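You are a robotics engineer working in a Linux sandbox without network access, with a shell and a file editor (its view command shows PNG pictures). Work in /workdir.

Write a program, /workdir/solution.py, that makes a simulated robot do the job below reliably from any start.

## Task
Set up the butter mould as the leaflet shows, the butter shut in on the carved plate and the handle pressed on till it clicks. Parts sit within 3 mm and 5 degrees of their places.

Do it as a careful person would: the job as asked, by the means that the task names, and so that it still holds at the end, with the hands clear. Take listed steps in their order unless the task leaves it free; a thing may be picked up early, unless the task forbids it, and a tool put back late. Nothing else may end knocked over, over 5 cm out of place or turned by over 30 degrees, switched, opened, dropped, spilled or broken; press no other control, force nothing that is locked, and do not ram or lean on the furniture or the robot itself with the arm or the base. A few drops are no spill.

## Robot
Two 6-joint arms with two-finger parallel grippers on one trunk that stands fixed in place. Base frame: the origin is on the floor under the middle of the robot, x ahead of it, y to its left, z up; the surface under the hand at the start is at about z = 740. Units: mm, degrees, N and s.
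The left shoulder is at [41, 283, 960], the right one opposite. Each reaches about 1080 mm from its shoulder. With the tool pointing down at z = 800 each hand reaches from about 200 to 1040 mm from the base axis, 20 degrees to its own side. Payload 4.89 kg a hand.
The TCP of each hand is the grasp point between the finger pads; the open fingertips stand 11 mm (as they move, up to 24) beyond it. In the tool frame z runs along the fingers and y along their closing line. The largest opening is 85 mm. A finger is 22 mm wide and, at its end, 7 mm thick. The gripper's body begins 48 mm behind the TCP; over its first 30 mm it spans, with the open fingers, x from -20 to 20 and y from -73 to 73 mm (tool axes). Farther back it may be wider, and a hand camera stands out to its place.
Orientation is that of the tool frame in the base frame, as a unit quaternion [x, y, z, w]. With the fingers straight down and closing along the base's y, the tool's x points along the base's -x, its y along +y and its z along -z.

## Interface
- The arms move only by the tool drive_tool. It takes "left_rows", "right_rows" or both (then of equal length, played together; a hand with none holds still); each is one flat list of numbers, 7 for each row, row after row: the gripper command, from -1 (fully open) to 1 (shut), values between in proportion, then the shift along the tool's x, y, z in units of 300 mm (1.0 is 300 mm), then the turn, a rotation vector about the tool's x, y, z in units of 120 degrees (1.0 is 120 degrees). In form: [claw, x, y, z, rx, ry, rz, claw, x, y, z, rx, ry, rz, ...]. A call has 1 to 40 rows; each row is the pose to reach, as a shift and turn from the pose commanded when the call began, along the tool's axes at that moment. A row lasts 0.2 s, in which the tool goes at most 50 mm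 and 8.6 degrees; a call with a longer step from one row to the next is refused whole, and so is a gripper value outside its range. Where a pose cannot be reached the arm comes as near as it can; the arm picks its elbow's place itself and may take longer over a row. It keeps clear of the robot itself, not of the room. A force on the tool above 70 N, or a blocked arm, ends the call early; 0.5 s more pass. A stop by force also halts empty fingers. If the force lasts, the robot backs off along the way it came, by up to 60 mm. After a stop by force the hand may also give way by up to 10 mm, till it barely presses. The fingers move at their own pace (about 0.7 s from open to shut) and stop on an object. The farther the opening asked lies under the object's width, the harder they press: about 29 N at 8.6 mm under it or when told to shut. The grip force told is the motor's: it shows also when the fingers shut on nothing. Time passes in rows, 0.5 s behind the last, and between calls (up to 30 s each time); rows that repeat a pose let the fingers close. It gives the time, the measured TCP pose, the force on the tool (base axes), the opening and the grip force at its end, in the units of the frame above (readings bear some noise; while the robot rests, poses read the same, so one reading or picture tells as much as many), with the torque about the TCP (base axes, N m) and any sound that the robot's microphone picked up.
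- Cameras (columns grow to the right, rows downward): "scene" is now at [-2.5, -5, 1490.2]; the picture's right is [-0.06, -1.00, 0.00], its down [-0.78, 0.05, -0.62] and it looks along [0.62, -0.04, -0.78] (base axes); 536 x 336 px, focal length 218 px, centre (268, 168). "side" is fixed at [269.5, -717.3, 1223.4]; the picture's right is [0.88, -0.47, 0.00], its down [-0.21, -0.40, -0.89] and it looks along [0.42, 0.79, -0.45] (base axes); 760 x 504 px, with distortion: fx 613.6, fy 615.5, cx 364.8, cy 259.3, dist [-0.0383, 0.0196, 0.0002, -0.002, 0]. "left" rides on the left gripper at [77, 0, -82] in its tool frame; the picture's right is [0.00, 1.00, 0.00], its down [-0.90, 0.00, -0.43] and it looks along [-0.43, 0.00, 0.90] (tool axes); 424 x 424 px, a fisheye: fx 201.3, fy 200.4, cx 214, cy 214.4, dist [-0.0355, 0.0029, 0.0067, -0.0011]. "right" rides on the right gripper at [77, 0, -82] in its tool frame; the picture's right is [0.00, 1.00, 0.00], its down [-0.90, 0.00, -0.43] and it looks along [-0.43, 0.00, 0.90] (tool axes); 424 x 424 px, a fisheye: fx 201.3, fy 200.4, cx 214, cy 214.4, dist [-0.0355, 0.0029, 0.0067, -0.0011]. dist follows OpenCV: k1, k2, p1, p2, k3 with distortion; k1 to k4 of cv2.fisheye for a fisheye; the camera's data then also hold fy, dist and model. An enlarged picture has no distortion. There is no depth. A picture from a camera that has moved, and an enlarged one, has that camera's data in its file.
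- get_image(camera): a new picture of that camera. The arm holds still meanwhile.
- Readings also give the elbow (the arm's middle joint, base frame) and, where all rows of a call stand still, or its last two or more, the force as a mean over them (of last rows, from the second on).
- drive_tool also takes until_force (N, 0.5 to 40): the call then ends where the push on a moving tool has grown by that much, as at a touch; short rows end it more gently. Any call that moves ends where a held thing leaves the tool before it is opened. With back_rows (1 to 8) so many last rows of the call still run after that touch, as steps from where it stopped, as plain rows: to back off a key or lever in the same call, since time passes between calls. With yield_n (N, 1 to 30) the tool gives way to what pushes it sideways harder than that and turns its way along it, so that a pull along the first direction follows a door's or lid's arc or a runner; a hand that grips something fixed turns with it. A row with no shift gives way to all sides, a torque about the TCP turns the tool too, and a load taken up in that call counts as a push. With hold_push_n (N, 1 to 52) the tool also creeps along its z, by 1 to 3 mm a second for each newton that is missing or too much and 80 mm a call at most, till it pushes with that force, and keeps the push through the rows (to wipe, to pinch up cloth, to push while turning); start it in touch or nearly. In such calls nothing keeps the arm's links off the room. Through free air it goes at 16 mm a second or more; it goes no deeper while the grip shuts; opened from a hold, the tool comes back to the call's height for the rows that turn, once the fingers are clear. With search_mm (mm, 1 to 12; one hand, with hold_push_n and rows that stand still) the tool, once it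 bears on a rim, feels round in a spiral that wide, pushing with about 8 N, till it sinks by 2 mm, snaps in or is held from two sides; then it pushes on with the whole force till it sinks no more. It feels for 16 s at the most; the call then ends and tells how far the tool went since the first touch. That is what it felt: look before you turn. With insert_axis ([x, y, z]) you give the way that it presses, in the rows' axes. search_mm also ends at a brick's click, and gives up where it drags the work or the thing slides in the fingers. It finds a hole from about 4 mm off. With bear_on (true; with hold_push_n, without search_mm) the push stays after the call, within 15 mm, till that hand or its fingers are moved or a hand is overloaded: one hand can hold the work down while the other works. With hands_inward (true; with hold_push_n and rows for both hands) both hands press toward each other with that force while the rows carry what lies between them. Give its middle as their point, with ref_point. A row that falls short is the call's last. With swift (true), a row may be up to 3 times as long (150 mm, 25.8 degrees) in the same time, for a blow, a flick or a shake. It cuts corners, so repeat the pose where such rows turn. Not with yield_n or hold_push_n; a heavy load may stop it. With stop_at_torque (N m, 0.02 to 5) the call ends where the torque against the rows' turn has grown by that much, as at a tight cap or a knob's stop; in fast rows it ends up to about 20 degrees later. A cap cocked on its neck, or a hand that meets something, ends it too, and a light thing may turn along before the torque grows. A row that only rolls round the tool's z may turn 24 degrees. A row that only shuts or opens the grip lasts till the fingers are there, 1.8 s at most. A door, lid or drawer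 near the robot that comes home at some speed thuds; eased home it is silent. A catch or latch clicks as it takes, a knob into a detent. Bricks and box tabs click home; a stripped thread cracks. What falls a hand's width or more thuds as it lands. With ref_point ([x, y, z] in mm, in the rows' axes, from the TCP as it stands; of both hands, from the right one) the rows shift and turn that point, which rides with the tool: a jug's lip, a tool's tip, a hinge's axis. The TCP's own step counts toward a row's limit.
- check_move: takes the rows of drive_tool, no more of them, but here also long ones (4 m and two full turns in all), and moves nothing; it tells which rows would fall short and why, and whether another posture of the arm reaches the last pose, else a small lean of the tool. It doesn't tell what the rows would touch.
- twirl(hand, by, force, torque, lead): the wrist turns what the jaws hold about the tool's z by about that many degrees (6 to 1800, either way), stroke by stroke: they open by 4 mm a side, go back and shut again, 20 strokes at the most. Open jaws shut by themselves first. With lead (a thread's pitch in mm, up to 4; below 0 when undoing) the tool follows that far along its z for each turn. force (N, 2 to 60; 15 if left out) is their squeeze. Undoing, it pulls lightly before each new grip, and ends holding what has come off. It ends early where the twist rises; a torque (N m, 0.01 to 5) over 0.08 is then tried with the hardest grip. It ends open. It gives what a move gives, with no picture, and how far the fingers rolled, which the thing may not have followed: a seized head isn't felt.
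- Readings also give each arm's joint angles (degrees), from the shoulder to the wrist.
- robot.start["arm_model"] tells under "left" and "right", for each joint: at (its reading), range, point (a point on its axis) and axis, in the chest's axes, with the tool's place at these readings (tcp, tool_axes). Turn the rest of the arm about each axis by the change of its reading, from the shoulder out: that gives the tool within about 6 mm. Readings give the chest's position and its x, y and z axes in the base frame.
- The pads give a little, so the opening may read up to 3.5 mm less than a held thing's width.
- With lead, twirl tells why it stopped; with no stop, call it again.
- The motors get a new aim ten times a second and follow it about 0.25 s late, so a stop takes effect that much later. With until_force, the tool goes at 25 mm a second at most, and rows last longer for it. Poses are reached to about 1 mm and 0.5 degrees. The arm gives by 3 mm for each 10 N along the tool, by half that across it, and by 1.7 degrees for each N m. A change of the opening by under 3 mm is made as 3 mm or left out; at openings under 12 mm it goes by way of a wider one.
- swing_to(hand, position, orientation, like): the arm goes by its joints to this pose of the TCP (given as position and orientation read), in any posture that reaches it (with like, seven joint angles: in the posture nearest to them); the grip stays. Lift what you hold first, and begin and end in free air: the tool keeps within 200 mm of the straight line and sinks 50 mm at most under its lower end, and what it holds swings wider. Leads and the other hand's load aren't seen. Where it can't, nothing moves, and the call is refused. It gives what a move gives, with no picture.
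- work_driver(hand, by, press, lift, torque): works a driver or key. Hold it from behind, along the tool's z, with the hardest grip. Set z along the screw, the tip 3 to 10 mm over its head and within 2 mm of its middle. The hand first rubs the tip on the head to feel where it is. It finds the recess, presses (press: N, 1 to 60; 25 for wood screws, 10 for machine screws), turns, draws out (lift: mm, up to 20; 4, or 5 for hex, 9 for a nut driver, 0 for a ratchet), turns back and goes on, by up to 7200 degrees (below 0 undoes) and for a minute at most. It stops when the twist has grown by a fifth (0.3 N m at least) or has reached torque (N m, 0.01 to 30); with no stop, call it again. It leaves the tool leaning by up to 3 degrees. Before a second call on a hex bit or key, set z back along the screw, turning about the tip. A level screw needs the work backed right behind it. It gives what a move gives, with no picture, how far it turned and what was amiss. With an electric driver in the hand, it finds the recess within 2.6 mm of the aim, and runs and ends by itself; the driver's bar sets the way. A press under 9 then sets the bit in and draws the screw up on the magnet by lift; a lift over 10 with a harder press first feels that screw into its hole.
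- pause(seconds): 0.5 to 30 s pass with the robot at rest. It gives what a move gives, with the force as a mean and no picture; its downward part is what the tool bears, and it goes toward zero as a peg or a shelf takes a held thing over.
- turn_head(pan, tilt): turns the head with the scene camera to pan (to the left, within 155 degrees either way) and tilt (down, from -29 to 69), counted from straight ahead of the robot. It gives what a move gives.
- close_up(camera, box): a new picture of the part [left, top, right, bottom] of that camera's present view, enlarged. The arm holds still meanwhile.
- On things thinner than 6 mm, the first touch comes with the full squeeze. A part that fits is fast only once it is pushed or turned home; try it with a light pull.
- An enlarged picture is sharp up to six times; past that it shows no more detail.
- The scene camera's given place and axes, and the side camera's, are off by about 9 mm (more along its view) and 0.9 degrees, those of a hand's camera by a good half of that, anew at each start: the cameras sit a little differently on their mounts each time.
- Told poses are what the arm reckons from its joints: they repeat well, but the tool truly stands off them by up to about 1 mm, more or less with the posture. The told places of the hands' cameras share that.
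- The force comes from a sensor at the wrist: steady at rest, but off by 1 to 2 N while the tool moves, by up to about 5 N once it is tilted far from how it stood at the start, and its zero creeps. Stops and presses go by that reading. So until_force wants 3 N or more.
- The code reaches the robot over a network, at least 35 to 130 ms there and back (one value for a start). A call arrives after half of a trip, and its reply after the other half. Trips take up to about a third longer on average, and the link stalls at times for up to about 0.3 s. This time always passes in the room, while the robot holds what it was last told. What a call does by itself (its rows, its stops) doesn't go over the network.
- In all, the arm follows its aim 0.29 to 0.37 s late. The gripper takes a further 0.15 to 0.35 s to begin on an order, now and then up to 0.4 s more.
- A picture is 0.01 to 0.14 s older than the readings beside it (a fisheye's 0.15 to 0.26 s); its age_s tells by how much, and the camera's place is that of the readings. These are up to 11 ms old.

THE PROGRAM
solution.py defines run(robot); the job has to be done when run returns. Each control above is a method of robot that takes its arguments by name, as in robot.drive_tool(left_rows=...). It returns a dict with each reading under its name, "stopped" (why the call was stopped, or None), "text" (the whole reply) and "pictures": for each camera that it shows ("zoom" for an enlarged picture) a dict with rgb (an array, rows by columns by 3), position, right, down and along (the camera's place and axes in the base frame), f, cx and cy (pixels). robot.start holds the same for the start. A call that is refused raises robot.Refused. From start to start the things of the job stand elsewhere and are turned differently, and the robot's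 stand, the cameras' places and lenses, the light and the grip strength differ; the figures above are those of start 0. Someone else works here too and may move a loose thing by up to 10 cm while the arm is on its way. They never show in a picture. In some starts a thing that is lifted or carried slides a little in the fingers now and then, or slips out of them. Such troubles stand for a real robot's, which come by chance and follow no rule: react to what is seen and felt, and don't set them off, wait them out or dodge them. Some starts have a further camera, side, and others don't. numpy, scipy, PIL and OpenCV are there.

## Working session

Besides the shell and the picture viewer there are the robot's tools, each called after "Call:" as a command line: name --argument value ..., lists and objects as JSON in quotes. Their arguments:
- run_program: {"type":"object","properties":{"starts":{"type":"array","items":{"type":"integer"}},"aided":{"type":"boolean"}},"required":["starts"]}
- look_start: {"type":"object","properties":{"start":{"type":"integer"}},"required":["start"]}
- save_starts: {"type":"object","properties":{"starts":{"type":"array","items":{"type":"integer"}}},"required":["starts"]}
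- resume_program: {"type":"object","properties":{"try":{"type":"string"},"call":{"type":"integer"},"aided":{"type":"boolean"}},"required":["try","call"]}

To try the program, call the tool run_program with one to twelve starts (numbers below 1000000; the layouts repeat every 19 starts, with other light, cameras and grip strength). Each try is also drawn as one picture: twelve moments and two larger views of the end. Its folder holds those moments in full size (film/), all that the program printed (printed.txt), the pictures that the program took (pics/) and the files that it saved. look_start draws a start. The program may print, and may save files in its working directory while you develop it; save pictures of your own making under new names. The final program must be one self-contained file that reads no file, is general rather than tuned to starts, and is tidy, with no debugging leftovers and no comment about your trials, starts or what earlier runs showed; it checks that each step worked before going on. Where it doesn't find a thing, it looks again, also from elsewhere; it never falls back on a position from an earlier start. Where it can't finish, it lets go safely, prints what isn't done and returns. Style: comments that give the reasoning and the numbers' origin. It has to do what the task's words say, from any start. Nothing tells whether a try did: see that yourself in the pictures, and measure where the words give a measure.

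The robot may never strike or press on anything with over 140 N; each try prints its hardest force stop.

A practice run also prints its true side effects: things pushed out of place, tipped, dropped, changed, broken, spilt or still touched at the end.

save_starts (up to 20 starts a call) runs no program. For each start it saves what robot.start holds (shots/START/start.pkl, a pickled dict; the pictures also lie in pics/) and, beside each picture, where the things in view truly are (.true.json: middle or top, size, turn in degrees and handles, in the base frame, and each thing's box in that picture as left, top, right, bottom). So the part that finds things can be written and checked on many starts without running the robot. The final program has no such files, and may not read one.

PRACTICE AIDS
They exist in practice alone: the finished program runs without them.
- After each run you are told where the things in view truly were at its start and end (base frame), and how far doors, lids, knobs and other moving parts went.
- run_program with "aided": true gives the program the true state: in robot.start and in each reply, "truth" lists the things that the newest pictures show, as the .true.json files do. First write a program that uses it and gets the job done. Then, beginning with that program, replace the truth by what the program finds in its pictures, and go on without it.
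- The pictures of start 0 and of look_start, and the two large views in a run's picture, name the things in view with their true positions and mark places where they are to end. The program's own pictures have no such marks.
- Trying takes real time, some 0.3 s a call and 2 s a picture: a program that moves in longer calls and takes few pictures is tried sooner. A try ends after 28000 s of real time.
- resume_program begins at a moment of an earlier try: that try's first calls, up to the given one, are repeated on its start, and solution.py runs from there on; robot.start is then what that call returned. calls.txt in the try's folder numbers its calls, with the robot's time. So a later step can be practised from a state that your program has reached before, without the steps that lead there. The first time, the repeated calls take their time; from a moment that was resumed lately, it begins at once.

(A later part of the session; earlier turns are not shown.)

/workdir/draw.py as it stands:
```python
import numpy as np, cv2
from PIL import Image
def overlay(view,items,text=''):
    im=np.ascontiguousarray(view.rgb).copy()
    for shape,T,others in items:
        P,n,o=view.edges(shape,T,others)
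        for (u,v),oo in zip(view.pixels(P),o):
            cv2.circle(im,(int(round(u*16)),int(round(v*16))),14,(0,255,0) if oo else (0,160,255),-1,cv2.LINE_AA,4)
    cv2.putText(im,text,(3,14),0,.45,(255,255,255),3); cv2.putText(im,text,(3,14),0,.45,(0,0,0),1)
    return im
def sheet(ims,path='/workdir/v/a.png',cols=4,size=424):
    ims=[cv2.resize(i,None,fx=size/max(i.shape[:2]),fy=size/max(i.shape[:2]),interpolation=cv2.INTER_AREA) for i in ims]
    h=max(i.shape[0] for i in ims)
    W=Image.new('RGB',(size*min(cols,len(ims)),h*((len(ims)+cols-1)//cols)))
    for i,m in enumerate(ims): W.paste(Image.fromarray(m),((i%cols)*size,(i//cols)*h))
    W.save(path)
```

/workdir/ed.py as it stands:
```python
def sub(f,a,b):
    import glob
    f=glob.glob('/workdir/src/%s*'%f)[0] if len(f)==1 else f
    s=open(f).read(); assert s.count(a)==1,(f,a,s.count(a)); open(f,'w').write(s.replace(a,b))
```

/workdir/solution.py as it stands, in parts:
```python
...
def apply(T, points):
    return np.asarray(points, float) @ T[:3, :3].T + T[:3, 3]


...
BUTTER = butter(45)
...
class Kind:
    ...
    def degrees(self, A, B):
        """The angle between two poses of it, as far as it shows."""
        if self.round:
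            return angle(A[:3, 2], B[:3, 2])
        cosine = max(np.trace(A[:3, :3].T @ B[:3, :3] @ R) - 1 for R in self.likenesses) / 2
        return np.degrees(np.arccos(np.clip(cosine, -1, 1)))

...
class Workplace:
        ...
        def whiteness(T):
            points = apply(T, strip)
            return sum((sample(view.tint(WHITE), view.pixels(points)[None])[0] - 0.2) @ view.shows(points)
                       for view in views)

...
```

```bash
cd /workdir && ls runs | tail -8 && grep -n -i "butter" runs/038_start90/log.txt | head -60; cat devrun.py; cat load.py; cat chk.py
```

```text
037_start85
037_start87
038_start81
038_start83
038_start84
038_start89
038_start90
038_start94
3: 35    70 take_stock board [49.5 -0.6 -38.1 -0.0 -0.0 -0.1] leaflet [206.3 -91.6 -38.0 0.0 0.0 0.2] carved plate[558.0 -248.3 751.3 -5.6 -3.4 63.2] butter[712.2 -163.8 768.5 0.9 -0.1 -120.3] presser[800.9 1.8 771.1 1.0 0.0 -101.9] handleNone cpu 42
79:206   444 inspect butter True [712.0 -163.7 769.4 0.2 -0.1 -120.0] {'sup': 1.0, 'col': 0.98, 'rgb': '0.06 0.09 -0.50 -0.36 -0.09 0.03'} cpu 1
90:233   492 search butter[683.4 -2.2 800.2 85.8 0.3 89.8] [682.4 -1.7 820.7 179.5 -2.9 90.3] cpu 13
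92:233   492 inspect butter True seat[-2.1 0.8 -5.2 85.8 0.3 -0.3] {'sup': 0.96} cpu 14
94:233   492 shove TROUBLE there is no way to take the butter {'sup': 0.96}
97:242   540 inspect butter True seat[-2.1 0.5 -4.7 84.9 0.6 -0.4] {'sup': 0.98} cpu 1
99:242   540 shove TROUBLE there is no way to take the butter {'sup': 0.98}
101:251   588 search butter[684.6 -1.8 805.5 -174.8 -0.2 90.3] cpu 10
103:251   588 inspect butter True seat[-2.1 -0.4 0.0 -174.8 -0.2 0.1] {'sup': 0.97} cpu 11
def eul(T): return np.r_[T[:3,3],Rotation.from_matrix(T[:3,:3]).as_euler('xyz',degrees=True)]
def fmt(T): return 'None' if T is None else '['+' '.join('%.1f'%v for v in eul(T))+']'
np.set_printoptions(precision=2,suppress=True,linewidth=200)
import time, traceback
_view=Hand.view
def view(self,*a,**k):
    v=_view(self,*a,**k); self.robot.marks.append(dict(tag=self.robot.tag,call=len(self.robot.log),camera=v.camera,tool=v.hand[0][1],gap=self.gap,white=self.white,name=self.name,held=self.held,
        parts=[None if p.T is None else p.T.copy() for p in JOB[0].parts],slab=JOB[0].slab)); return v
Hand.view=view
JOB=[]; LAST={}
def _log(job,*a):
    r=job.robot
    with open('log.txt','a') as f: print('%3d %5.0f'%(len(r.log),r.clock),*a,file=f)
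def _wrap(name,after=None):
    f=getattr(Job,name)
    def g(self,*a,**k):
        old=self.robot.tag; self.robot.tag=old+'/'+name; t=time.process_time(); LAST.clear() if name in('inspect','sight_load','sight_slab') else 0
        try:
            out=f(self,*a,**k)
            if after: _log(self,name,after(self,out,*a),'cpu %.0f'%(time.process_time()-t))
            return out
        except Trouble as e:
            _log(self,name,'TROUBLE',e,_last()); NT[0]+=1
            if NT[0]>LIMIT: raise Enough()
            raise
        finally: self.robot.tag=old
    setattr(Job,name,g)
def _spy(name):
    f=globals()[name]
    def g(*a,**k):
        out=f(*a,**k); LAST[name[:3]]=round(float(out),2); return out
    globals()[name]=g
_spy('support'); _spy('colour_match')
_cm=colour_match
def colour_match(views,kind,T,others=()):
    LAST['_']=(views,kind,T,others); return _cm(views,kind,T,others)
def _last():
    d=dict(LAST)
    if '_' in d:
        views,kind,T,o=d.pop('_'); P=apply(T,kind.shape.core); c=[]
        for v in views:
            Q=P[v.shows(P,o)]
            if len(Q): c+=list(np.log(sample(blur(v.rgb.astype(np.float32),1),v.pixels(Q)[None])[0]/v.white+.01))
        if c:
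            c=np.array(c); d['rgb']=' '.join('%.2f'%x for x in np.percentile(np.c_[c[:,0]-c[:,1],c[:,2]-c[:,1],c[:,1]],[15,85],axis=0).T.ravel())
    return d
class Enough(Exception): pass
NT=[0]; LIMIT=5
def _rel(j,p): 
    if p.T is None: return 'None'
    e=inv(j.slab@p.seat)@p.T
    return 'seat'+fmt(e) if np.linalg.norm(e[:2,3])<25 else fmt(p.T)
_wrap('calibrate',lambda j,o,h:f'{h.name} {o} {fmt(inv(h.told_mount)@h.mount)} slab {fmt(j.slab)} white {h.white}')
def _stock(j,o):
    j.robot.marks.append(dict(tag='state',slab=j.slab,fixed=[j.fixed[BOARD],j.fixed[LEAFLET]]))
    return f'board {fmt(inv(j.slab)@j.fixed[BOARD])} leaflet {fmt(inv(j.slab)@j.fixed[LEAFLET])} '+' '.join(p.kind.name+fmt(p.T) for p in j.parts if p.kind not in(LONG_SIDE,SHORT_END))
_wrap('take_stock',_stock)
_wrap('inspect',lambda j,o,p,*a:f'{p.kind.name} {o} {_rel(j,p)} {_last()}')
_wrap('find'); _wrap('search',lambda j,o,p,*a:p.kind.name+' '.join(fmt(T) for T in o[:3])); _wrap('follow_slab',lambda j,o:fmt(j.slab))
_wrap('shove',lambda j,o,p:fmt(p.T))
_wrap('plan',lambda j,t,p:t and f'{t.hand.name} seat={t.to_seat} up={t.up} roll={t.roll} w={t.width} open={t.opening} lean={angle(t.pick[:3,2],-Z):.0f} yaw={yaw_of(t.pick):.0f} held={fmt(t.held)}')
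_wrap('pick_up',lambda j,o,p,t:f'gap {t.hand.gap} {t.hand.squeeze} N')
_wrap('sight_load',lambda j,o,h,*a:f'held {fmt(h.held)} {_rel(j,h.load)} {_last()} F {h.reply[h.name+"_force"][2]} sq {h.squeeze}')
_wrap('sight_slab',lambda j,o,h,*a:f'{fmt(inv(h.slab)@j.slab)} {_last()}' )
_wrap('insert',lambda *a:''); _wrap('set_down',lambda *a:''); _wrap('recover',lambda *a:''); _wrap('press',lambda j,*a:j.clicked)
_wrap('astray',lambda j,o:[p.kind.name for p in o]+[_rel(j,p) for p in j.parts if p.done])
_wrap('square_up',lambda j,o:f'{j.busy.name}')
_init=Job.__init__
def init(self,robot): JOB[:]=[self]; _init(self,robot)
Job.__init__=init
_run=run
def run(robot):
    import harness
    robot=harness.Rec(robot); robot.tag=''
    try: (globals().get('job') or _run)(robot)
    except Enough: print('ENOUGH')
    except Exception: print(traceback.format_exc())
    robot.save()
import pickle,time,glob,sys
for f in sorted(glob.glob('/workdir/src/*.py')): exec(open(f).read())
from draw import *
np.set_printoptions(precision=2,suppress=True,linewidth=200)
def eul(T): return np.r_[T[:3,3],Rotation.from_matrix(T[:3,:3]).as_euler('xyz',degrees=True)]
def rec(n): return pickle.load(open(sorted(glob.glob(f'/workdir/runs/{n}*/rec.pkl'))[0],'rb'))
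def mview(r,m): return View(r['log'][m['call']-1][2]['pictures']['zoom'],m['camera'],[(gripper(round(m['gap']),False),m['tool'])],m['white'])
import json
def truth(s):
    d={}
    for f in glob.glob(f'/workdir/shots/{s%19}/pics/*.true.json'):
        j=json.load(open(f)); j=j if isinstance(j,list) else j.get('things',j)
        for t in j: d[t['name']]=t
    return d
NAMES={'carved plate':'carved plate','long side':'long mould side','short end':'short mould end','butter':'cold butter pat','presser':'mould presser','handle':'presser handle'}
def offline_job(r):
    j=Job.__new__(Job); j.parts=[Part(k,s) for k,s in STEPS]; j.busy=None
    j.furnish([m for m in r['marks'] if m['tag']=='state'][0]['slab'])
    return j
def job_at(r,call):
    j=offline_job(r); st=[m for m in r['marks'] if m['tag']=='state'][0]; j.fixed[BOARD],j.fixed[LEAFLET]=st['fixed']
    j.fixed.update({rack: j.fixed[BOARD] @ T for rack, T in RACKS.items()})
    m=[m for m in r['marks'] if m.get('call')==call][0]
    for p,T in zip(j.parts,m['parts']): p.T=T
    j.slab=j.fixed[SLAB]=m['slab']
    return j
def views_at(r,*calls): return [mview(r,m) for m in r['marks'] if m.get('call') in calls]
def fmt(T): return 'None' if T is None else '['+' '.join('%.1f'%v for v in eul(T))+']'
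# chk.py run...: summary of logs
import sys,glob,re
for n in sys.argv[1:]:
    f=(glob.glob(f'/workdir/runs/{n}*/log.txt')+glob.glob(f'/workdir/runs/{n}*/printed.txt'))[0]; print('==',f)
    for l in open(f):
        l=l.rstrip()
        if re.search(r'sight_slab \[|pick_up gap|(insert|recover|set_down)  cpu|^Looking',l): continue
        m=re.search(r"'sup': ([\d.]+)",l); c=re.search(r"'col': ([\d.]+)",l)
        if 'TROUBLE' not in l and m and float(m[1])>=0.85 and not(c and float(c[1])<0.7) and re.search(r'sight_load|inspect .* seat\[',l): continue
        print(l[:230])
```

```bash
cd /workdir && sed -n 76,108p runs/038_start90/log.txt | cut -c1-250; grep -h "inspect butter True seat" runs/03[1-8]*/log.txt | cut -c1-140 | head -60
```

```text
195   420 inspect short end True seat[-0.1 0.4 -0.6 0.0 0.1 0.1] {'sup': 0.98} cpu 1
199   428 sight_slab [-0.0 -0.1 -0.0 -0.0 -0.0 -0.0] {'sup': 1.0} cpu 0
199   428 astray ['seat[0.3 -0.4 -0.4 -0.9 1.2 -0.7]', 'seat[0.1 0.2 -0.4 0.6 0.1 -0.1]', 'seat[-0.1 0.5 -0.7 0.7 0.2 -0.0]', 'seat[-0.1 -0.2 -0.7 -0.2 0.0 0.0]', 'seat[-0.1 0.4 -0.8 0.0 0.3 0.2]'] cpu 1
206   444 inspect butter True [712.0 -163.7 769.4 0.2 -0.1 -120.0] {'sup': 1.0, 'col': 0.98, 'rgb': '0.06 0.09 -0.50 -0.36 -0.09 0.03'} cpu 1
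207   444 plan right seat=True up=[0. 0. 1.] roll=0 w=45 open=69 lean=0 yaw=60 held=[0.0 0.0 23.7 180.0 0.0 0.0] cpu 4
214   460 sight_load held [0.2 0.2 24.4 -179.9 -0.7 0.0] [711.7 -163.5 798.6 -0.0 0.4 -120.0] {'col': 1.0, 'sup': 1.0, 'rgb': '0.08 0.11 -0.54 -0.44 -0.44 -0.28'} F -1.8 sq 2.8 cpu 1
214   460 pick_up gap 43.7 2.8 N cpu 1
216   465 sight_load held [0.2 0.2 24.4 -179.9 -0.9 0.0] seat[0.1 -0.1 68.5 -0.0 0.6 179.8] {'col': 0.77, 'sup': 1.0, 'rgb': '0.07 0.18 -0.53 -0.42 -0.78 0.02'} F -1.6 sq 2.8 cpu 1
217   465 sight_slab [-0.3 0.1 -0.1 0.0 0.0 0.0] {'sup': 1.0} cpu 0
219   468 sight_load held [0.2 0.2 24.4 -179.9 -0.9 -0.0] seat[-0.2 -0.1 52.2 -0.2 0.1 -179.9] {'col': 0.74, 'sup': 1.0, 'rgb': '0.07 0.18 -0.55 -0.44 -0.89 -0.04'} F -0.1 sq 3.3 cpu 1
220   468 sight_slab [-0.4 0.3 -0.2 -0.0 0.0 -0.0] {'sup': 1.0} cpu 0
223   473 sight_load held [0.3 0.2 24.5 -179.9 -1.2 -0.0] seat[0.0 -0.4 27.9 -0.2 0.4 -179.9] {'col': 0.75, 'sup': 1.0, 'rgb': '0.08 0.19 -0.55 -0.44 -0.84 0.01'} F -0.1 sq 3.0 cpu 1
224   473 sight_slab [-0.3 0.2 -0.2 0.0 0.0 -0.0] {'sup': 1.0} cpu 0
226   477 insert  cpu 2
233   492 search butter[683.4 -2.2 800.2 85.8 0.3 89.8] [682.4 -1.7 820.7 179.5 -2.9 90.3] cpu 13
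233   492 sight_slab [0.1 -0.1 0.0 -0.0 -0.0 0.0] {'sup': 0.96} cpu 0
233   492 inspect butter True seat[-2.1 0.8 -5.2 85.8 0.3 -0.3] {'sup': 0.96} cpu 14
233   492 plan None cpu 38
233   492 shove TROUBLE there is no way to take the butter {'sup': 0.96}
235   525 recover  cpu 0
242   540 sight_slab [-0.2 0.1 -0.0 -0.0 0.0 0.0] {'sup': 0.98} cpu 0
242   540 inspect butter True seat[-2.1 0.5 -4.7 84.9 0.6 -0.4] {'sup': 0.98} cpu 1
242   540 plan None cpu 30
242   540 shove TROUBLE there is no way to take the butter {'sup': 0.98}
244   573 recover  cpu 0
251   588 search butter[684.6 -1.8 805.5 -174.8 -0.2 90.3] cpu 10
251   588 sight_slab [0.1 0.3 0.0 -0.0 0.0 0.0] {'sup': 0.97} cpu 0
251   588 inspect butter True seat[-2.1 -0.4 0.0 -174.8 -0.2 0.1] {'sup': 0.97} cpu 11
253   601 sight_slab [-0.2 -0.1 0.0 0.0 0.0 0.0] {'sup': 1.0} cpu 0
257   610 square_up right cpu 0
261   619 inspect presser True [801.0 2.4 770.7 -0.0 -0.1 -102.0] {'sup': 0.99, 'col': 0.97, 'rgb': '0.14 0.20 -0.34 -0.27 -0.63 -0.30'} cpu 0
262   619 plan right seat=True up=[0. 0. 1.] roll=0 w=46 open=70 lean=0 yaw=78 held=[-0.0 -0.0 13.6 180.0 0.0 0.0] cpu 5
268   634 sight_load held [-0.1 0.2 13.7 -179.8 -0.4 -0.3] [801.1 2.3 800.1 -0.1 -0.1 -101.8] {'col': 0.99, 'sup': 1.0, 'rgb': '0.15 0.24 -0.38 -0.30 -1.01 -0.24'} F -0.9 sq 27.5 cpu 1
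211   387 inspect butter True seat[0.1 0.3 -0.4 0.8 0.5 0.2] {'sup': 0.97} cpu 1
210   402 inspect butter True seat[-0.2 0.4 0.3 -3.0 -0.6 -179.8] {'sup': 1.0} cpu 0
209   385 inspect butter True seat[-2.2 0.2 0.3 1.2 0.2 -0.0] {'sup': 0.94} cpu 1
210   409 inspect butter True seat[-1.0 1.0 -0.3 0.2 -0.6 -1.0] {'sup': 0.88} cpu 0
256   492 inspect butter True seat[0.1 -0.6 -0.3 -178.9 0.0 -179.5] {'sup': 0.74} cpu 1
210   391 inspect butter True seat[0.2 0.2 -0.2 -1.4 -0.4 179.9] {'sup': 0.99} cpu 1
253   461 inspect butter True seat[-0.1 1.5 -0.5 0.1 -1.0 179.7] {'sup': 0.92} cpu 0
209   382 inspect butter True seat[2.3 0.8 -0.4 1.2 -0.2 0.4] {'sup': 1.0} cpu 0
210   379 inspect butter True seat[-2.3 -1.2 -0.3 0.4 -0.1 0.5] {'sup': 0.92} cpu 1
276   526 inspect butter True seat[0.6 -0.6 -0.2 -1.4 -0.3 -179.5] {'sup': 0.92} cpu 0
 90   175 inspect butter True seat[-5.9 1.9 -0.6 0.6 0.0 -0.8] {'sup': 0.99} cpu 0
101   198 inspect butter True seat[-5.8 1.9 -0.6 0.4 -0.2 -0.7] {'sup': 1.0} cpu 0
124   233 inspect butter True seat[-3.3 0.1 -0.6 -0.0 -0.1 0.3] {'sup': 0.96} cpu 0
135   256 inspect butter True seat[-3.3 0.6 -0.4 1.5 -0.2 0.5] {'sup': 0.98} cpu 0
158   290 inspect butter True seat[1.6 14.0 -0.5 -0.0 0.0 0.1] {'sup': 0.95} cpu 5
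168   317 inspect butter True seat[1.4 14.0 -0.6 0.2 0.4 0.1] {'sup': 1.0} cpu 0
190   350 inspect butter True seat[-1.9 7.5 -0.5 0.6 0.2 -3.2] {'sup': 0.95} cpu 0
200   373 inspect butter True seat[-1.9 7.4 -0.6 0.7 0.0 -3.2] {'sup': 0.98} cpu 0
223   407 inspect butter True seat[-5.2 1.2 -0.5 0.2 -0.2 2.5] {'sup': 0.95} cpu 1
246   441 inspect butter True seat[-0.3 -9.9 -0.6 179.6 0.0 -180.0] {'sup': 0.96} cpu 4
114   271 inspect butter True seat[-7.9 5.9 -1.0 179.4 0.9 -0.1] {'sup': 0.46} cpu 9
127   312 inspect butter True seat[-8.1 5.8 -0.5 -175.1 -0.2 0.7] {'sup': 0.62} cpu 8
150   356 inspect butter True seat[2.0 2.2 -0.7 178.1 0.6 -2.6] {'sup': 0.69} cpu 1
161   380 inspect butter True seat[2.0 2.4 -0.8 177.7 1.1 -2.9] {'sup': 0.57} cpu 1
184   416 inspect butter True seat[-2.3 -2.7 -1.1 -178.6 -1.0 -179.6] {'sup': 0.47} cpu 8
194   448 inspect butter True seat[-2.7 -2.4 -1.0 179.1 1.1 0.6] {'sup': 0.67} cpu 9
216   491 inspect butter True seat[1.2 -1.0 -0.5 4.3 0.5 -0.0] {'sup': 0.71} cpu 8
226   522 inspect butter True seat[1.1 -1.8 -1.0 -175.7 0.1 0.1] {'sup': 0.48} cpu 11
249   570 inspect butter True seat[5.0 0.3 -1.6 -2.0 -0.2 179.7] {'sup': 0.48} cpu 11
272   617 inspect butter True seat[-3.3 -0.5 -1.0 -177.1 -0.7 174.9] {'sup': 0.59} cpu 12
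126   255 inspect butter True seat[0.2 -1.2 -0.2 179.5 0.1 -1.7] {'sup': 0.97} cpu 0
137   278 inspect butter True seat[0.2 -1.2 -0.2 178.9 0.3 -1.7] {'sup': 0.91} cpu 0
 91   190 inspect butter True seat[-0.8 0.2 -0.5 -0.1 0.1 -1.2] {'sup': 0.95} cpu 0
102   213 inspect butter True seat[-0.8 0.2 -0.5 0.0 0.1 -1.3] {'sup': 0.97} cpu 0
160   317 inspect butter True seat[0.3 1.7 -0.6 0.2 0.1 3.9] {'sup': 0.95} cpu 1
170   340 inspect butter True seat[0.0 1.8 -0.6 0.1 -0.1 4.0] {'sup': 0.95} cpu 0
192   374 inspect butter True seat[6.7 19.4 -0.1 -0.7 0.2 -14.0] {'sup': 0.94} cpu 3
202   400 inspect butter True seat[6.6 19.1 -0.5 0.1 0.3 -13.9] {'sup': 1.0} cpu 1
225   437 inspect butter True seat[-6.2 -0.5 -0.8 0.0 0.2 -0.2] {'sup': 0.94} cpu 1
248   473 inspect butter True seat[-5.8 -0.8 -0.6 -0.1 -0.2 1.0] {'sup': 0.94} cpu 0
265   528 inspect butter True seat[2.1 -2.0 -0.3 0.0 0.2 -179.7] {'sup': 1.0} cpu 1
209   380 inspect butter True seat[0.1 1.8 -0.4 0.7 0.8 0.1] {'sup': 0.97} cpu 1
209   382 inspect butter True seat[2.3 -2.0 -0.4 -1.2 -0.3 0.3] {'sup': 0.91} cpu 1
210   386 inspect butter True seat[0.9 -0.8 1.2 5.5 0.5 -0.1] {'sup': 0.99} cpu 10
218   430 inspect butter True seat[0.9 -0.7 1.3 6.6 0.4 -0.0] {'sup': 0.99} cpu 1
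227   463 inspect butter True seat[0.8 -0.8 1.2 6.3 0.2 -0.0] {'sup': 0.98} cpu 1
235   494 inspect butter True seat[0.8 -0.7 1.6 6.0 0.2 -0.0] {'sup': 0.97} cpu 0
244   526 inspect butter True seat[0.9 -0.8 1.4 5.7 0.1 -0.0] {'sup': 1.0} cpu 0
252   558 inspect butter True seat[0.9 -0.7 1.5 6.4 0.1 -0.0] {'sup': 0.99} cpu 0
258   472 inspect butter True seat[-0.1 -4.6 -0.5 178.1 0.8 0.5] {'sup': 0.94} cpu 8
266   510 inspect butter True seat[-0.3 -1.6 -0.3 -179.5 -0.5 0.4] {'sup': 0.9} cpu 8
236   435 inspect butter True seat[0.3 -4.5 -1.2 2.0 0.4 -179.4] {'sup': 0.96} cpu 10
258   503 inspect butter True seat[0.3 2.6 0.2 179.8 -1.0 179.6] {'sup': 0.91} cpu 1
279   558 inspect butter True seat[1.8 2.2 -0.5 -179.6 -0.1 179.9] {'sup': 0.97} cpu 1
235   476 inspect butter True seat[-1.7 -4.4 -0.4 0.8 -0.0 179.8] {'sup': 0.78} cpu 14
234   458 inspect butter True seat[-7.4 -14.9 45.2 179.1 0.1 -4.3] {'sup': 0.98} cpu 1
261   500 inspect butter True seat[-2.2 0.4 -0.6 -179.4 0.6 0.6] {'sup': 0.94} cpu 1
257   509 inspect butter True seat[-2.1 0.3 -0.2 1.2 0.7 0.1] {'sup': 0.99} cpu 1
278   531 inspect butter True seat[-1.7 1.9 -0.7 179.7 -0.3 -180.0] {'sup': 0.89} cpu 1
238   479 inspect butter True seat[-2.1 0.5 -0.1 -0.8 0.1 -180.0] {'sup': 1.0} cpu 1
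```

```bash
cd /workdir && cp -r src src_v8 && PYTHONPATH=. python3 - <<'EOF'
from ed import sub
sub('g','''        """Within the task's 3 mm and 5 degrees; the pictures tell this to about 0.5 mm.

        Between the walls the butter's rounded edges show poorly, but that far down it can only lie on the plate."""
        seat, (mm, degrees) = self.slab @ part.seat, (7, 12) if part.kind.soft else (3, 5)
        x, y, z = (part.T - seat)[:3, 3]
        return np.hypot(x, y) < mm and -mm < z < mm + higher and part.kind.degrees(part.T, seat) < degrees
''','''        """Within the task's 3 mm and 5 degrees; the pictures tell this to about 0.5 mm."""
        seat = self.slab @ part.seat
        x, y, z = (part.T - seat)[:3, 3]
        if part.kind.soft:
            # Between the walls only the butter's top shows well. Any way but flat on the plate, that is 11 mm higher.
            z = apply(part.T, BUTTER.hull)[:, 2].max() - apply(seat, BUTTER.hull)[:, 2].max()
            return np.hypot(x, y) < 7 and -7 < z < 6 + higher
        return np.hypot(x, y) < 3 and -3 < z < 3 + higher and part.kind.degrees(part.T, seat) < 5
''')
EOF
python3 build.py devrun.py && wc -l solution.py && cat build.py
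python3 -c "
print([(s,s%19) for s in range(95,133)])"
```

```text
1894 solution.py
import sys,glob
extra=sys.argv[1:]
s=''.join(open(f).read() for f in sorted(glob.glob('/workdir/src/*.py')))
if extra: s+="\nimport sys; sys.path.insert(0,'/workdir')\n"+''.join(open(f).read() for f in extra)
open('/workdir/solution.py','w').write(s)
[(95, 0), (96, 1), (97, 2), (98, 3), (99, 4), (100, 5), (101, 6), (102, 7), (103, 8), (104, 9), (105, 10), (106, 11), (107, 12), (108, 13), (109, 14), (110, 15), (111, 16), (112, 17), (113, 18), (114, 0), (115, 1), (116, 2), (117, 3), (118, 4), (119, 5), (120, 6), (121, 7), (122, 8), (123, 9), (124, 10), (125, 11), (126, 12), (127, 13), (128, 14), (129, 15), (130, 16), (131, 17), (132, 18)]
```

Call:
run_program --starts '[109,103,100,98,97,113]'

```text
start 109: the program ran to its end; ended at 715 s after 430 calls; force stops 0; side effects: none; picture: runs/039_start109/film.png
truly, at the start (base frame, mm): carved plate middle [559.0, -248.0, 751.0], turned -117.0 degrees; long mould side middle [645.0, 200.0, 786.0], turned -90.0 degrees; short mould end middle [770.0, 200.0, 780.0], turned -90.0 degrees; long mould side middle [705.0, 200.0, 786.0], turned -90.0 degrees; short mould end middle [830.0, 200.0, 780.0], turned -90.0 degrees; cold butter pat middle [713.0, -164.0, 769.0], turned 60.0 degrees; mould presser middle [802.0, 2.0, 771.0], turned 78.0 degrees; presser handle middle [957.0, -132.0, 761.0], turned 144.0 degrees; grooved marble slab middle [685.0, 0.0, 765.0], turned -90.0 degrees
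truly, at the end (base frame, mm): carved plate middle [685.0, 0.0, 779.0], turned -90.0 degrees; long mould side middle [656.0, 0.0, 800.0], turned -90.0 degrees; short mould end middle [685.0, -52.0, 806.0], turned 0.0 degrees; long mould side middle [714.0, 0.0, 800.0], turned -90.0 degrees; short mould end middle [685.0, 51.0, 806.0], turned 0.0 degrees; cold butter pat middle [685.0, -1.0, 805.0], turned 90.0 degrees; mould presser middle [686.0, 1.0, 841.0], turned 90.0 degrees; presser handle middle [686.0, 1.0, 865.0], turned -3.0 degrees
Looking again, as the handle did not go into its seat.
Looking again, as the handle did not go into its seat.
The mould is set up and the handle has clicked.

start 103: the program ran to its end; ended at 649 s after 332 calls; force stops 0; side effects: none; picture: runs/039_start103/film.png
truly, at the start (base frame, mm): carved plate middle [602.0, -255.0, 761.0], turned 137.0 degrees; long mould side middle [645.0, 150.0, 786.0], turned -90.0 degrees; short mould end middle [770.0, 150.0, 780.0], turned -90.0 degrees; long mould side middle [705.0, 150.0, 786.0], turned -90.0 degrees; short mould end middle [830.0, 150.0, 780.0], turned -90.0 degrees; cold butter pat middle [828.0, -104.0, 769.0], turned 53.0 degrees; mould presser middle [821.0, 31.0, 771.0], turned -166.0 degrees; presser handle middle [908.0, -224.0, 757.0], turned -104.0 degrees; grooved marble slab middle [685.0, -50.0, 765.0], turned -90.0 degrees; butter board middle [735.0, -50.0, 752.0], turned -90.0 degrees
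truly, at the end (base frame, mm): carved plate middle [685.0, -50.0, 779.0], turned 90.0 degrees; long mould side middle [656.0, -50.0, 800.0], turned -90.0 degrees; short mould end middle [685.0, -101.0, 806.0], turned 0.0 degrees; long mould side middle [714.0, -50.0, 800.0], turned -90.0 degrees; short mould end middle [685.0, 1.0, 806.0], turned 0.0 degrees; cold butter pat middle [684.0, -49.0, 805.0], turned 90.0 degrees; mould presser middle [685.0, -50.0, 841.0], turned -90.0 degrees; presser handle middle [685.0, -50.0, 865.0], turned -163.0 degrees
truly, parts that move: linen top drawer slides from 0 (shut) to 230 (open) mm: 0 at the start, 0 to 0 on the way, 0 at the end
Looking again, as the presser is no longer where it was.
Looking again, as the presser is no longer where it was.
The mould is set up and the handle has clicked.

start 100: the program ran to its end; ended at 894 s after 427 calls; force stops 0; side effects: none; picture: runs/039_start100/film.png
truly, at the start (base frame, mm): carved plate middle [658.0, -115.0, 761.0], turned 96.0 degrees; long mould side middle [695.0, 300.0, 786.0], turned -90.0 degrees; short mould end middle [820.0, 300.0, 780.0], turned -90.0 degrees; long mould side middle [755.0, 300.0, 786.0], turned -90.0 degrees; short mould end middle [880.0, 300.0, 780.0], turned -90.0 degrees; cold butter pat middle [948.0, -132.0, 764.0], turned 89.0 degrees; mould presser middle [854.0, -35.0, 771.0], turned -106.0 degrees; presser handle middle [855.0, 131.0, 773.0], turned -27.0 degrees; grooved marble slab middle [735.0, 100.0, 765.0], turned -90.0 degrees; butter board middle [785.0, 100.0, 752.0], turned -90.0 degrees
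truly, at the end (base frame, mm): carved plate middle [735.0, 100.0, 779.0], turned 90.0 degrees; long mould side middle [706.0, 100.0, 800.0], turned -90.0 degrees; short mould end middle [735.0, 48.0, 806.0], turned 0.0 degrees; long mould side middle [764.0, 100.0, 800.0], turned -90.0 degrees; short mould end middle [735.0, 151.0, 806.0], turned 0.0 degrees; cold butter pat middle [736.0, 98.0, 805.0], turned -90.0 degrees; mould presser middle [735.0, 100.0, 841.0], turned -90.0 degrees; presser handle middle [735.0, 100.0, 865.0], turned -21.0 degrees
truly, parts that move: linen top drawer slides from 0 (shut) to 230 (open) mm: 0 at the start, 0 to 0 on the way, 0 at the end; linen second drawer slides from 0 (shut) to 230 (open) mm: -0 at the start, -0 to -0 on the way, -0 at the end
Looking again, as the carved plate slipped out of the fingers.
Looking again, as the carved plate slipped out of the fingers.
Looking again, as the long side slipped out of the fingers.
Looking again, as the short end slipped out of the fingers.
Looking again, as the butter slipped out of the fingers.
The mould is set up and the handle has clicked.

start 98: the program ran to its end; ended at 599 s after 320 calls; force stops 0; side effects: none; picture: runs/039_start98/film.png
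truly, at the start (base frame, mm): carved plate middle [761.0, -299.0, 761.0], turned -34.0 degrees; long mould side middle [745.0, 150.0, 786.0], turned -90.0 degrees; short mould end middle [870.0, 150.0, 780.0], turned -90.0 degrees; long mould side middle [805.0, 150.0, 786.0], turned -90.0 degrees; short mould end middle [930.0, 150.0, 780.0], turned -90.0 degrees; cold butter pat middle [638.0, -160.0, 757.0], turned 104.0 degrees; mould presser middle [947.0, -268.0, 771.0], turned 120.0 degrees; presser handle middle [963.0, -173.0, 773.0], turned 47.0 degrees; grooved marble slab middle [785.0, -50.0, 765.0], turned -90.0 degrees; butter board middle [835.0, -50.0, 752.0], turned -90.0 degrees
truly, at the end (base frame, mm): carved plate middle [785.0, -50.0, 779.0], turned -90.0 degrees; long mould side middle [756.0, -50.0, 800.0], turned -90.0 degrees; short mould end middle [785.0, -101.0, 806.0], turned 0.0 degrees; long mould side middle [814.0, -50.0, 800.0], turned -90.0 degrees; short mould end middle [785.0, 1.0, 806.0], turned 0.0 degrees; cold butter pat middle [786.0, -51.0, 805.0], turned 90.0 degrees; mould presser middle [786.0, -50.0, 841.0], turned 90.0 degrees; presser handle middle [786.0, -50.0, 865.0], turned 39.0 degrees
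truly, parts that move: linen top drawer slides from 0 (shut) to 230 (open) mm: 0 at the start, 0 to 0 on the way, 0 at the end; linen second drawer slides from 0 (shut) to 230 (open) mm: -0 at the start, -0 to -0 on the way, -0 at the end
Looking again, as the short end slipped out of the fingers.
The mould is set up and the handle has clicked.

start 97: the program ran to its end; ended at 598 s after 268 calls; force stops 0; side effects: none; picture: runs/039_start97/film.png
truly, at the start (base frame, mm): carved plate middle [696.0, -134.0, 761.0], turned 168.0 degrees; long mould side middle [745.0, 250.0, 786.0], turned -90.0 degrees; short mould end middle [870.0, 250.0, 780.0], turned -90.0 degrees; long mould side middle [805.0, 250.0, 786.0], turned -90.0 degrees; short mould end middle [930.0, 250.0, 780.0], turned -90.0 degrees; cold butter pat middle [834.0, -92.0, 769.0], turned 14.0 degrees; mould presser middle [951.0, -215.0, 771.0], turned 180.0 degrees; presser handle middle [895.0, 13.0, 773.0], turned -144.0 degrees; grooved marble slab middle [785.0, 50.0, 765.0], turned -90.0 degrees; butter board middle [835.0, 50.0, 752.0], turned -90.0 degrees
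truly, at the end (base frame, mm): carved plate middle [785.0, 50.0, 779.0], turned 89.0 degrees; long mould side middle [756.0, 50.0, 800.0], turned -90.0 degrees; short mould end middle [785.0, -1.0, 806.0], turned 0.0 degrees; long mould side middle [814.0, 50.0, 800.0], turned -90.0 degrees; short mould end middle [785.0, 101.0, 806.0], turned 0.0 degrees; cold butter pat middle [784.0, 50.0, 805.0], turned 89.0 degrees; mould presser middle [963.0, -224.0, 771.0], turned -161.0 degrees; presser handle middle [895.0, 13.0, 773.0], turned -144.0 degrees; grooved marble slab middle [785.0, 50.0, 765.0], turned -90.0 degrees; butter board middle [835.0, 50.0, 752.0], turned -90.0 degrees; glass middle [1290.0, -380.0, 948.0], turned -90.0 degrees; linen top drawer middle [984.0, -565.0, 754.0], slid to 0.0 (shut 0.0, open 230.0); butter mould leaflet middle [1177.0, 116.0, 873.0], turned -86.0 degrees
truly, parts that move: linen top drawer slides from 0 (shut) to 230 (open) mm: 0 at the start, 0 to 0 on the way, 0 at the end; linen second drawer slides from 0 (shut) to 230 (open) mm: -0 at the start, -0 to -0 on the way, -0 at the end
Looking again, as the presser slipped out of the fingers.
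Looking again, as there is no way to take the presser.
Looking again, as there is no way to take the presser.
Looking again, as there is no way to take the presser.
Looking again, as there is no way to take the presser.
ENOUGH

start 113: the program ran to its end; ended at 733 s after 401 calls; force stops 0; side effects: none; picture: runs/039_start113/film.png
truly, at the start (base frame, mm): carved plate middle [702.0, -169.0, 761.0], turned -101.0 degrees; long mould side middle [695.0, 300.0, 786.0], turned -90.0 degrees; short mould end middle [820.0, 300.0, 780.0], turned -90.0 degrees; long mould side middle [755.0, 300.0, 786.0], turned -90.0 degrees; short mould end middle [880.0, 300.0, 780.0], turned -90.0 degrees; cold butter pat middle [584.0, -70.0, 757.0], turned -149.0 degrees; mould presser middle [865.0, -107.0, 771.0], turned -73.0 degrees; presser handle middle [571.0, 97.0, 761.0], turned -31.0 degrees; grooved marble slab middle [735.0, 100.0, 765.0], turned -90.0 degrees; butter board middle [785.0, 100.0, 752.0], turned -90.0 degrees
truly, at the end (base frame, mm): carved plate middle [735.0, 100.0, 779.0], turned -90.0 degrees; long mould side middle [706.0, 100.0, 800.0], turned -90.0 degrees; short mould end middle [735.0, 49.0, 806.0], turned 180.0 degrees; long mould side middle [764.0, 100.0, 800.0], turned -90.0 degrees; short mould end middle [735.0, 151.0, 806.0], turned -180.0 degrees; cold butter pat middle [734.0, 99.0, 805.0], turned -90.0 degrees; mould presser middle [736.0, 99.0, 841.0], turned -90.0 degrees; presser handle middle [736.0, 99.0, 865.0], turned 60.0 degrees
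truly, parts that move: linen top drawer slides from 0 (shut) to 230 (open) mm: 0 at the start, 0 to 0 on the way, 0 at the end
Looking again, as the fingers did not close on the carved plate as they should.
Looking again, as the handle did not go into its seat.
The mould is set up and the handle has clicked.
```

```bash
cd /workdir && python3 chk.py 039_start97 | tail -25; python3 chk.py 039_start109 | tail -42
```

```text
176   355 astray ['seat[-0.3 -0.8 -0.8 2.0 0.5 -179.8]', 'seat[0.1 0.2 -0.5 -0.2 -0.1 -0.0]', 'seat[-0.5 0.2 -0.3 0.1 0.0 0.1]', 'seat[-0.1 -0.2 -0.3 0.1 -0.2 179.7]', 'seat[-0.0 -0.3 -0.6 -0.1 -0.0 -180.0]'] cpu 1
183   371 inspect butter True [834.3 -91.6 769.5 0.1 -0.1 14.0] {'sup': 1.0, 'col': 0.95, 'rgb': '0.07 0.10 -0.51 -0.36 -0.00 0.13'} cpu 1
184   371 plan right seat=True up=[0. 0. 1.] roll=0 w=45 open=55 lean=0 yaw=14 held=[-0.0 0.0 23.7 180.0 0.0 180.0] cpu 2
216   431 square_up left cpu 0
221   443 inspect presser True [951.5 -214.8 770.7 -0.4 0.1 179.5] {'sup': 0.98, 'col': 0.96, 'rgb': '0.14 0.23 -0.37 -0.26 -0.57 -0.16'} cpu 1
222   443 plan right seat=False up=[0. 0. 1.] roll=16 w=46 open=60 lean=16 yaw=-0 held=[-27.0 -0.0 13.3 164.0 0.0 0.0] cpu 7
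   [230] stopped in row 1 (right hand): the held thing left the tool
230   467 set_down TROUBLE the presser slipped out of the fingers {'col': 0.74, 'sup': 0.92, 'rgb': '0.12 0.21 -0.35 -0.20 -0.46 -0.19'}
238   477 search presser[963.6 -223.7 770.6 0.4 0.2 19.3] cpu 8
244   495 inspect presser True [963.8 -223.6 771.1 0.4 0.1 19.4] {'sup': 0.91, 'col': 0.91, 'rgb': '0.14 0.21 -0.34 -0.24 -0.52 -0.13'} cpu 1
244   495 plan None cpu 16
244   495 shove TROUBLE there is no way to take the presser {'sup': 0.91, 'col': 0.91, 'rgb': '0.14 0.21 -0.34 -0.24 -0.52 -0.13'}
250   522 search presser[963.3 -223.6 771.2 0.5 -0.0 19.3] cpu 9
250   522 inspect presser True [963.3 -223.6 771.2 0.5 -0.0 19.3] {'sup': 0.82, 'col': 0.92, 'rgb': '0.14 0.23 -0.37 -0.24 -0.61 -0.22'} cpu 10
250   522 plan None cpu 10
250   522 shove TROUBLE there is no way to take the presser {'sup': 0.82, 'col': 0.92, 'rgb': '0.14 0.23 -0.37 -0.24 -0.61 -0.22'}
256   551 inspect presser True [963.5 -223.6 770.8 0.6 -0.3 19.4] {'sup': 0.85, 'col': 0.92, 'rgb': '0.14 0.23 -0.37 -0.24 -0.61 -0.17'} cpu 0
256   551 plan None cpu 15
256   551 shove TROUBLE there is no way to take the presser {'sup': 0.85, 'col': 0.92, 'rgb': '0.14 0.23 -0.37 -0.24 -0.61 -0.17'}
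262   577 inspect presser True [963.8 -223.5 771.1 0.5 -0.1 19.4] {'sup': 0.87, 'col': 0.92, 'rgb': '0.14 0.23 -0.37 -0.24 -0.57 -0.14'} cpu 0
262   577 plan None cpu 11
262   577 shove TROUBLE there is no way to take the presser {'sup': 0.87, 'col': 0.92, 'rgb': '0.14 0.23 -0.37 -0.24 -0.57 -0.14'}
268   598 inspect presser True [963.2 -223.5 771.2 0.7 -0.4 19.4] {'sup': 0.87, 'col': 0.92, 'rgb': '0.14 0.23 -0.37 -0.24 -0.67 -0.23'} cpu 0
268   598 plan None cpu 12
268   598 shove TROUBLE there is no way to take the presser {'sup': 0.87, 'col': 0.92, 'rgb': '0.14 0.23 -0.37 -0.24 -0.67 -0.23'}
121   239 inspect short end True [770.4 200.9 781.3 -0.8 -0.1 90.3] {'sup': 0.99, 'col': 1.0, 'rgb': '0.35 0.42 -0.54 -0.37 -0.85 -0.57'} cpu 0
122   239 plan left seat=True up=[0. 0. 1.] roll=0 w=10 open=34 lean=1 yaw=-90 held=[-0.0 0.0 29.9 180.0 0.0 0.0] cpu 1
130   258 sight_load held [-0.9 0.3 29.0 -179.7 -0.8 -0.1] seat[0.2 -0.1 78.7 0.3 1.4 179.9] {'col': 0.38, 'sup': 0.89, 'rgb': '0.15 0.39 -0.51 -0.09 -0.87 -0.57'} F -0.4 sq 33.9 cpu 0
133   260 sight_load held [-0.5 0.2 29.7 -179.8 -1.1 -0.0] seat[-0.4 0.4 61.4 0.2 0.3 -179.6] {'col': 0.48, 'sup': 0.97, 'rgb': '0.13 0.40 -0.51 -0.08 -0.88 -0.56'} F 0.0 sq 34.0 cpu 0
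137   268 sight_load held [-0.5 0.3 29.8 -179.9 -0.0 -0.1] seat[0.4 -0.4 -0.4 0.1 -0.4 179.9] {'col': 0.53, 'sup': 0.98, 'rgb': '0.15 0.40 -0.52 -0.10 -0.99 -0.67'} F 4.1 sq 33.9 cpu 1
148   285 inspect short end True [830.7 201.0 780.9 -0.6 -0.0 90.4] {'sup': 0.99, 'col': 1.0, 'rgb': '0.36 0.44 -0.54 -0.35 -0.88 -0.62'} cpu 0
149   285 plan left seat=True up=[0. 0. 1.] roll=0 w=10 open=34 lean=1 yaw=-90 held=[-0.0 0.0 29.9 180.0 0.0 0.0] cpu 0
157   303 sight_load held [-0.5 0.2 30.7 -179.8 -0.2 -0.0] seat[-0.9 0.5 77.6 -0.1 -0.4 180.0] {'col': 0.34, 'sup': 0.97, 'rgb': '0.11 0.43 -0.50 -0.06 -1.05 -0.53'} F -0.5 sq 34.1 cpu 0
160   306 sight_load held [-0.5 0.2 30.2 -179.9 0.5 -0.0] seat[0.3 -0.0 62.4 -0.2 -0.6 180.0] {'col': 0.52, 'sup': 0.97, 'rgb': '0.12 0.43 -0.51 -0.06 -1.16 -0.60'} F -0.2 sq 33.6 cpu 1
164   313 sight_load held [-0.5 0.2 29.9 -179.9 0.5 -0.0] seat[0.1 0.2 -0.8 -0.1 -0.2 180.0] {'col': 0.46, 'sup': 0.97, 'rgb': '0.16 0.42 -0.49 -0.09 -1.07 -0.67'} F 4.2 sq 33.0 cpu 1
175   331 astray ['seat[0.6 -0.5 -0.6 -1.2 0.3 -0.4]', 'seat[0.0 0.2 -0.6 0.4 0.2 0.1]', 'seat[-0.0 0.1 -0.6 0.4 0.2 0.2]', 'seat[0.5 -0.2 -0.8 0.2 -0.2 179.9]', 'seat[-0.2 0.2 -1.1 -0.1 0.1 -179.9]'] cpu 1
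182   346 inspect butter True [713.1 -163.7 769.9 -0.3 -0.2 59.8] {'sup': 1.0, 'col': 0.99, 'rgb': '0.07 0.09 -0.50 -0.37 -0.16 0.02'} cpu 0
183   346 plan right seat=True up=[0. 0. 1.] roll=0 w=45 open=69 lean=0 yaw=60 held=[-0.0 0.0 23.7 180.0 0.0 180.0] cpu 2
209   389 inspect butter True seat[-0.5 0.4 -0.1 0.8 -0.9 0.2] {'sup': 0.73} cpu 0
215   400 square_up right cpu 0
219   408 inspect presser True [802.3 2.5 771.0 -0.2 -0.1 77.8] {'sup': 0.99, 'col': 1.0, 'rgb': '0.16 0.23 -0.36 -0.29 -0.60 -0.29'} cpu 0
220   408 plan right seat=True up=[0. 0. 1.] roll=0 w=46 open=70 lean=0 yaw=78 held=[-9.0 0.0 11.6 180.0 0.0 180.0] cpu 2
246   450 inspect handle True [957.6 -131.5 762.2 -180.0 0.3 156.7] {'sup': 0.99, 'col': 0.83, 'rgb': '0.33 0.55 -0.65 -0.31 -2.02 -0.70'} cpu 0
247   450 plan right seat=False up=[-0.97  0.    0.24] roll=0 w=26 open=50 lean=42 yaw=-53 held=[9.0 0.0 27.7 0.0 -42.0 -180.0] cpu 3
263   488 inspect handle True [484.4 -229.5 758.2 0.2 73.5 120.8] {'sup': 0.97, 'col': 0.97, 'rgb': '0.36 0.42 -0.52 -0.36 -0.98 -0.72'} cpu 0
265   492 plan left seat=True up=[0. 0. 1.] roll=0 w=38 open=62 lean=49 yaw=-59 held=[0.0 0.0 22.5 180.0 24.0 180.0] cpu 1
316   548 insert TROUBLE the handle did not go into its seat {'sup': 1.0}
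327   568 inspect handle True [489.9 220.2 761.4 0.0 2.5 141.0] {'sup': 0.93, 'col': 0.91, 'rgb': '0.32 0.42 -0.49 -0.24 -0.79 -0.58'} cpu 0
328   568 plan left seat=True up=[0. 0. 1.] roll=0 w=38 open=62 lean=4 yaw=-9 held=[-0.0 0.0 16.5 180.0 6.0 180.0] cpu 1
334   579 sight_load held [0.5 0.5 15.5 -179.6 5.0 180.0] [489.0 220.2 792.3 -0.7 -1.2 -9.1] {'col': 0.63, 'sup': 0.96, 'rgb': '0.22 0.42 -0.46 -0.14 -0.89 -0.70'} F -0.7 sq 33.0 cpu 0
336   584 sight_load held [0.6 0.5 15.3 -179.5 5.0 180.0] seat[-0.8 0.4 38.2 0.1 0.0 -0.1] {'col': 0.65, 'sup': 0.96, 'rgb': '0.18 0.40 -0.49 -0.11 -0.84 -0.62'} F -0.7 sq 33.4 cpu 1
339   587 sight_load held [0.6 0.5 15.3 -179.5 4.9 180.0] seat[-0.6 0.2 22.4 0.1 0.1 -0.1] {'col': 0.67, 'sup': 0.98, 'rgb': '0.18 0.41 -0.49 -0.12 -0.92 -0.65'} F 0.1 sq 32.7 cpu 1
343   591 sight_load held [0.7 0.5 15.2 -179.4 4.9 180.0] seat[-0.2 0.5 13.6 -0.2 -0.2 0.3] {'col': 0.65, 'sup': 0.94, 'rgb': '0.18 0.40 -0.48 -0.12 -0.89 -0.63'} F -0.2 sq 33.2 cpu 0
346   593 sight_load held [0.6 0.5 15.3 -179.5 5.0 180.0] seat[-0.2 0.1 22.0 -0.2 -0.3 0.2] {'col': 0.66, 'sup': 0.99, 'rgb': '0.18 0.40 -0.48 -0.12 -0.80 -0.56'} F -0.9 sq 33.0 cpu 1
371   617 sight_load held [0.7 0.4 15.2 -179.4 4.9 180.0] seat[1.3 -1.3 14.1 0.1 0.0 0.3] {'col': 0.67, 'sup': 0.94, 'rgb': '0.18 0.40 -0.49 -0.12 -0.92 -0.65'} F 1.4 sq 33.5 cpu 1
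379   624 insert TROUBLE the handle did not go into its seat {'sup': 1.0}
383   631 sight_load held [0.2 0.4 16.1 -179.4 4.9 180.0] [486.8 -229.4 783.0 -0.2 -0.2 -0.1] {'col': 0.62, 'sup': 0.95, 'rgb': '0.19 0.41 -0.49 -0.12 -1.00 -0.79'} F 0.3 sq 33.2 cpu 1
391   648 inspect handle True [485.6 -229.8 761.4 0.0 2.3 156.2] {'sup': 0.98, 'col': 0.9, 'rgb': '0.31 0.40 -0.47 -0.25 -0.89 -0.69'} cpu 0
392   648 plan right seat=True up=[0. 0. 1.] roll=0 w=38 open=62 lean=4 yaw=-9 held=[0.0 0.0 16.5 180.0 -6.0 0.0] cpu 1
398   659 sight_load held [-0.0 0.4 16.8 179.8 -4.5 0.0] [485.1 -229.9 790.9 0.4 0.8 171.1] {'col': 0.68, 'sup': 0.97, 'rgb': '0.21 0.40 -0.49 -0.14 -0.99 -0.77'} F 0.0 sq 28.0 cpu 1
400   664 sight_load held [0.4 0.4 16.2 179.8 -4.5 0.0] seat[-0.7 0.4 38.9 -0.2 0.1 -179.9] {'col': 0.67, 'sup': 0.95, 'rgb': '0.20 0.38 -0.39 -0.13 -0.92 -0.64'} F 0.3 sq 28.2 cpu 1
403   667 sight_load held [0.4 0.4 16.2 179.7 -4.5 0.0] seat[-0.8 0.2 22.8 -0.2 0.1 179.9] {'col': 0.64, 'sup': 0.99, 'rgb': '0.19 0.39 -0.45 -0.12 -0.83 -0.60'} F 0.7 sq 28.4 cpu 1
407   672 sight_load held [0.5 0.4 16.1 179.8 -4.7 0.0] seat[0.6 0.4 0.8 0.3 0.3 179.8] {'col': 0.6, 'sup': 0.96, 'rgb': '0.19 0.39 -0.46 -0.12 -0.93 -0.66'} F 2.4 sq 28.4 cpu 0
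   [418] heard: snap
419   691 press True cpu 0
425   704 square_up right cpu 0
429   710 astray ['seat[0.6 -0.5 -0.6 -1.2 0.3 -0.4]', 'seat[-0.1 0.3 -0.2 0.0 -0.3 0.1]', 'seat[-0.1 0.2 -0.8 0.1 -0.1 0.1]', 'seat[0.4 -0.4 -0.5 0.4 0.1 180.0]', 'seat[0.2 0.1 -0.5 -0.1 0.2 -179.9]', 'seat[-0.0 0.0 0.0 -0.0 0.0 
```

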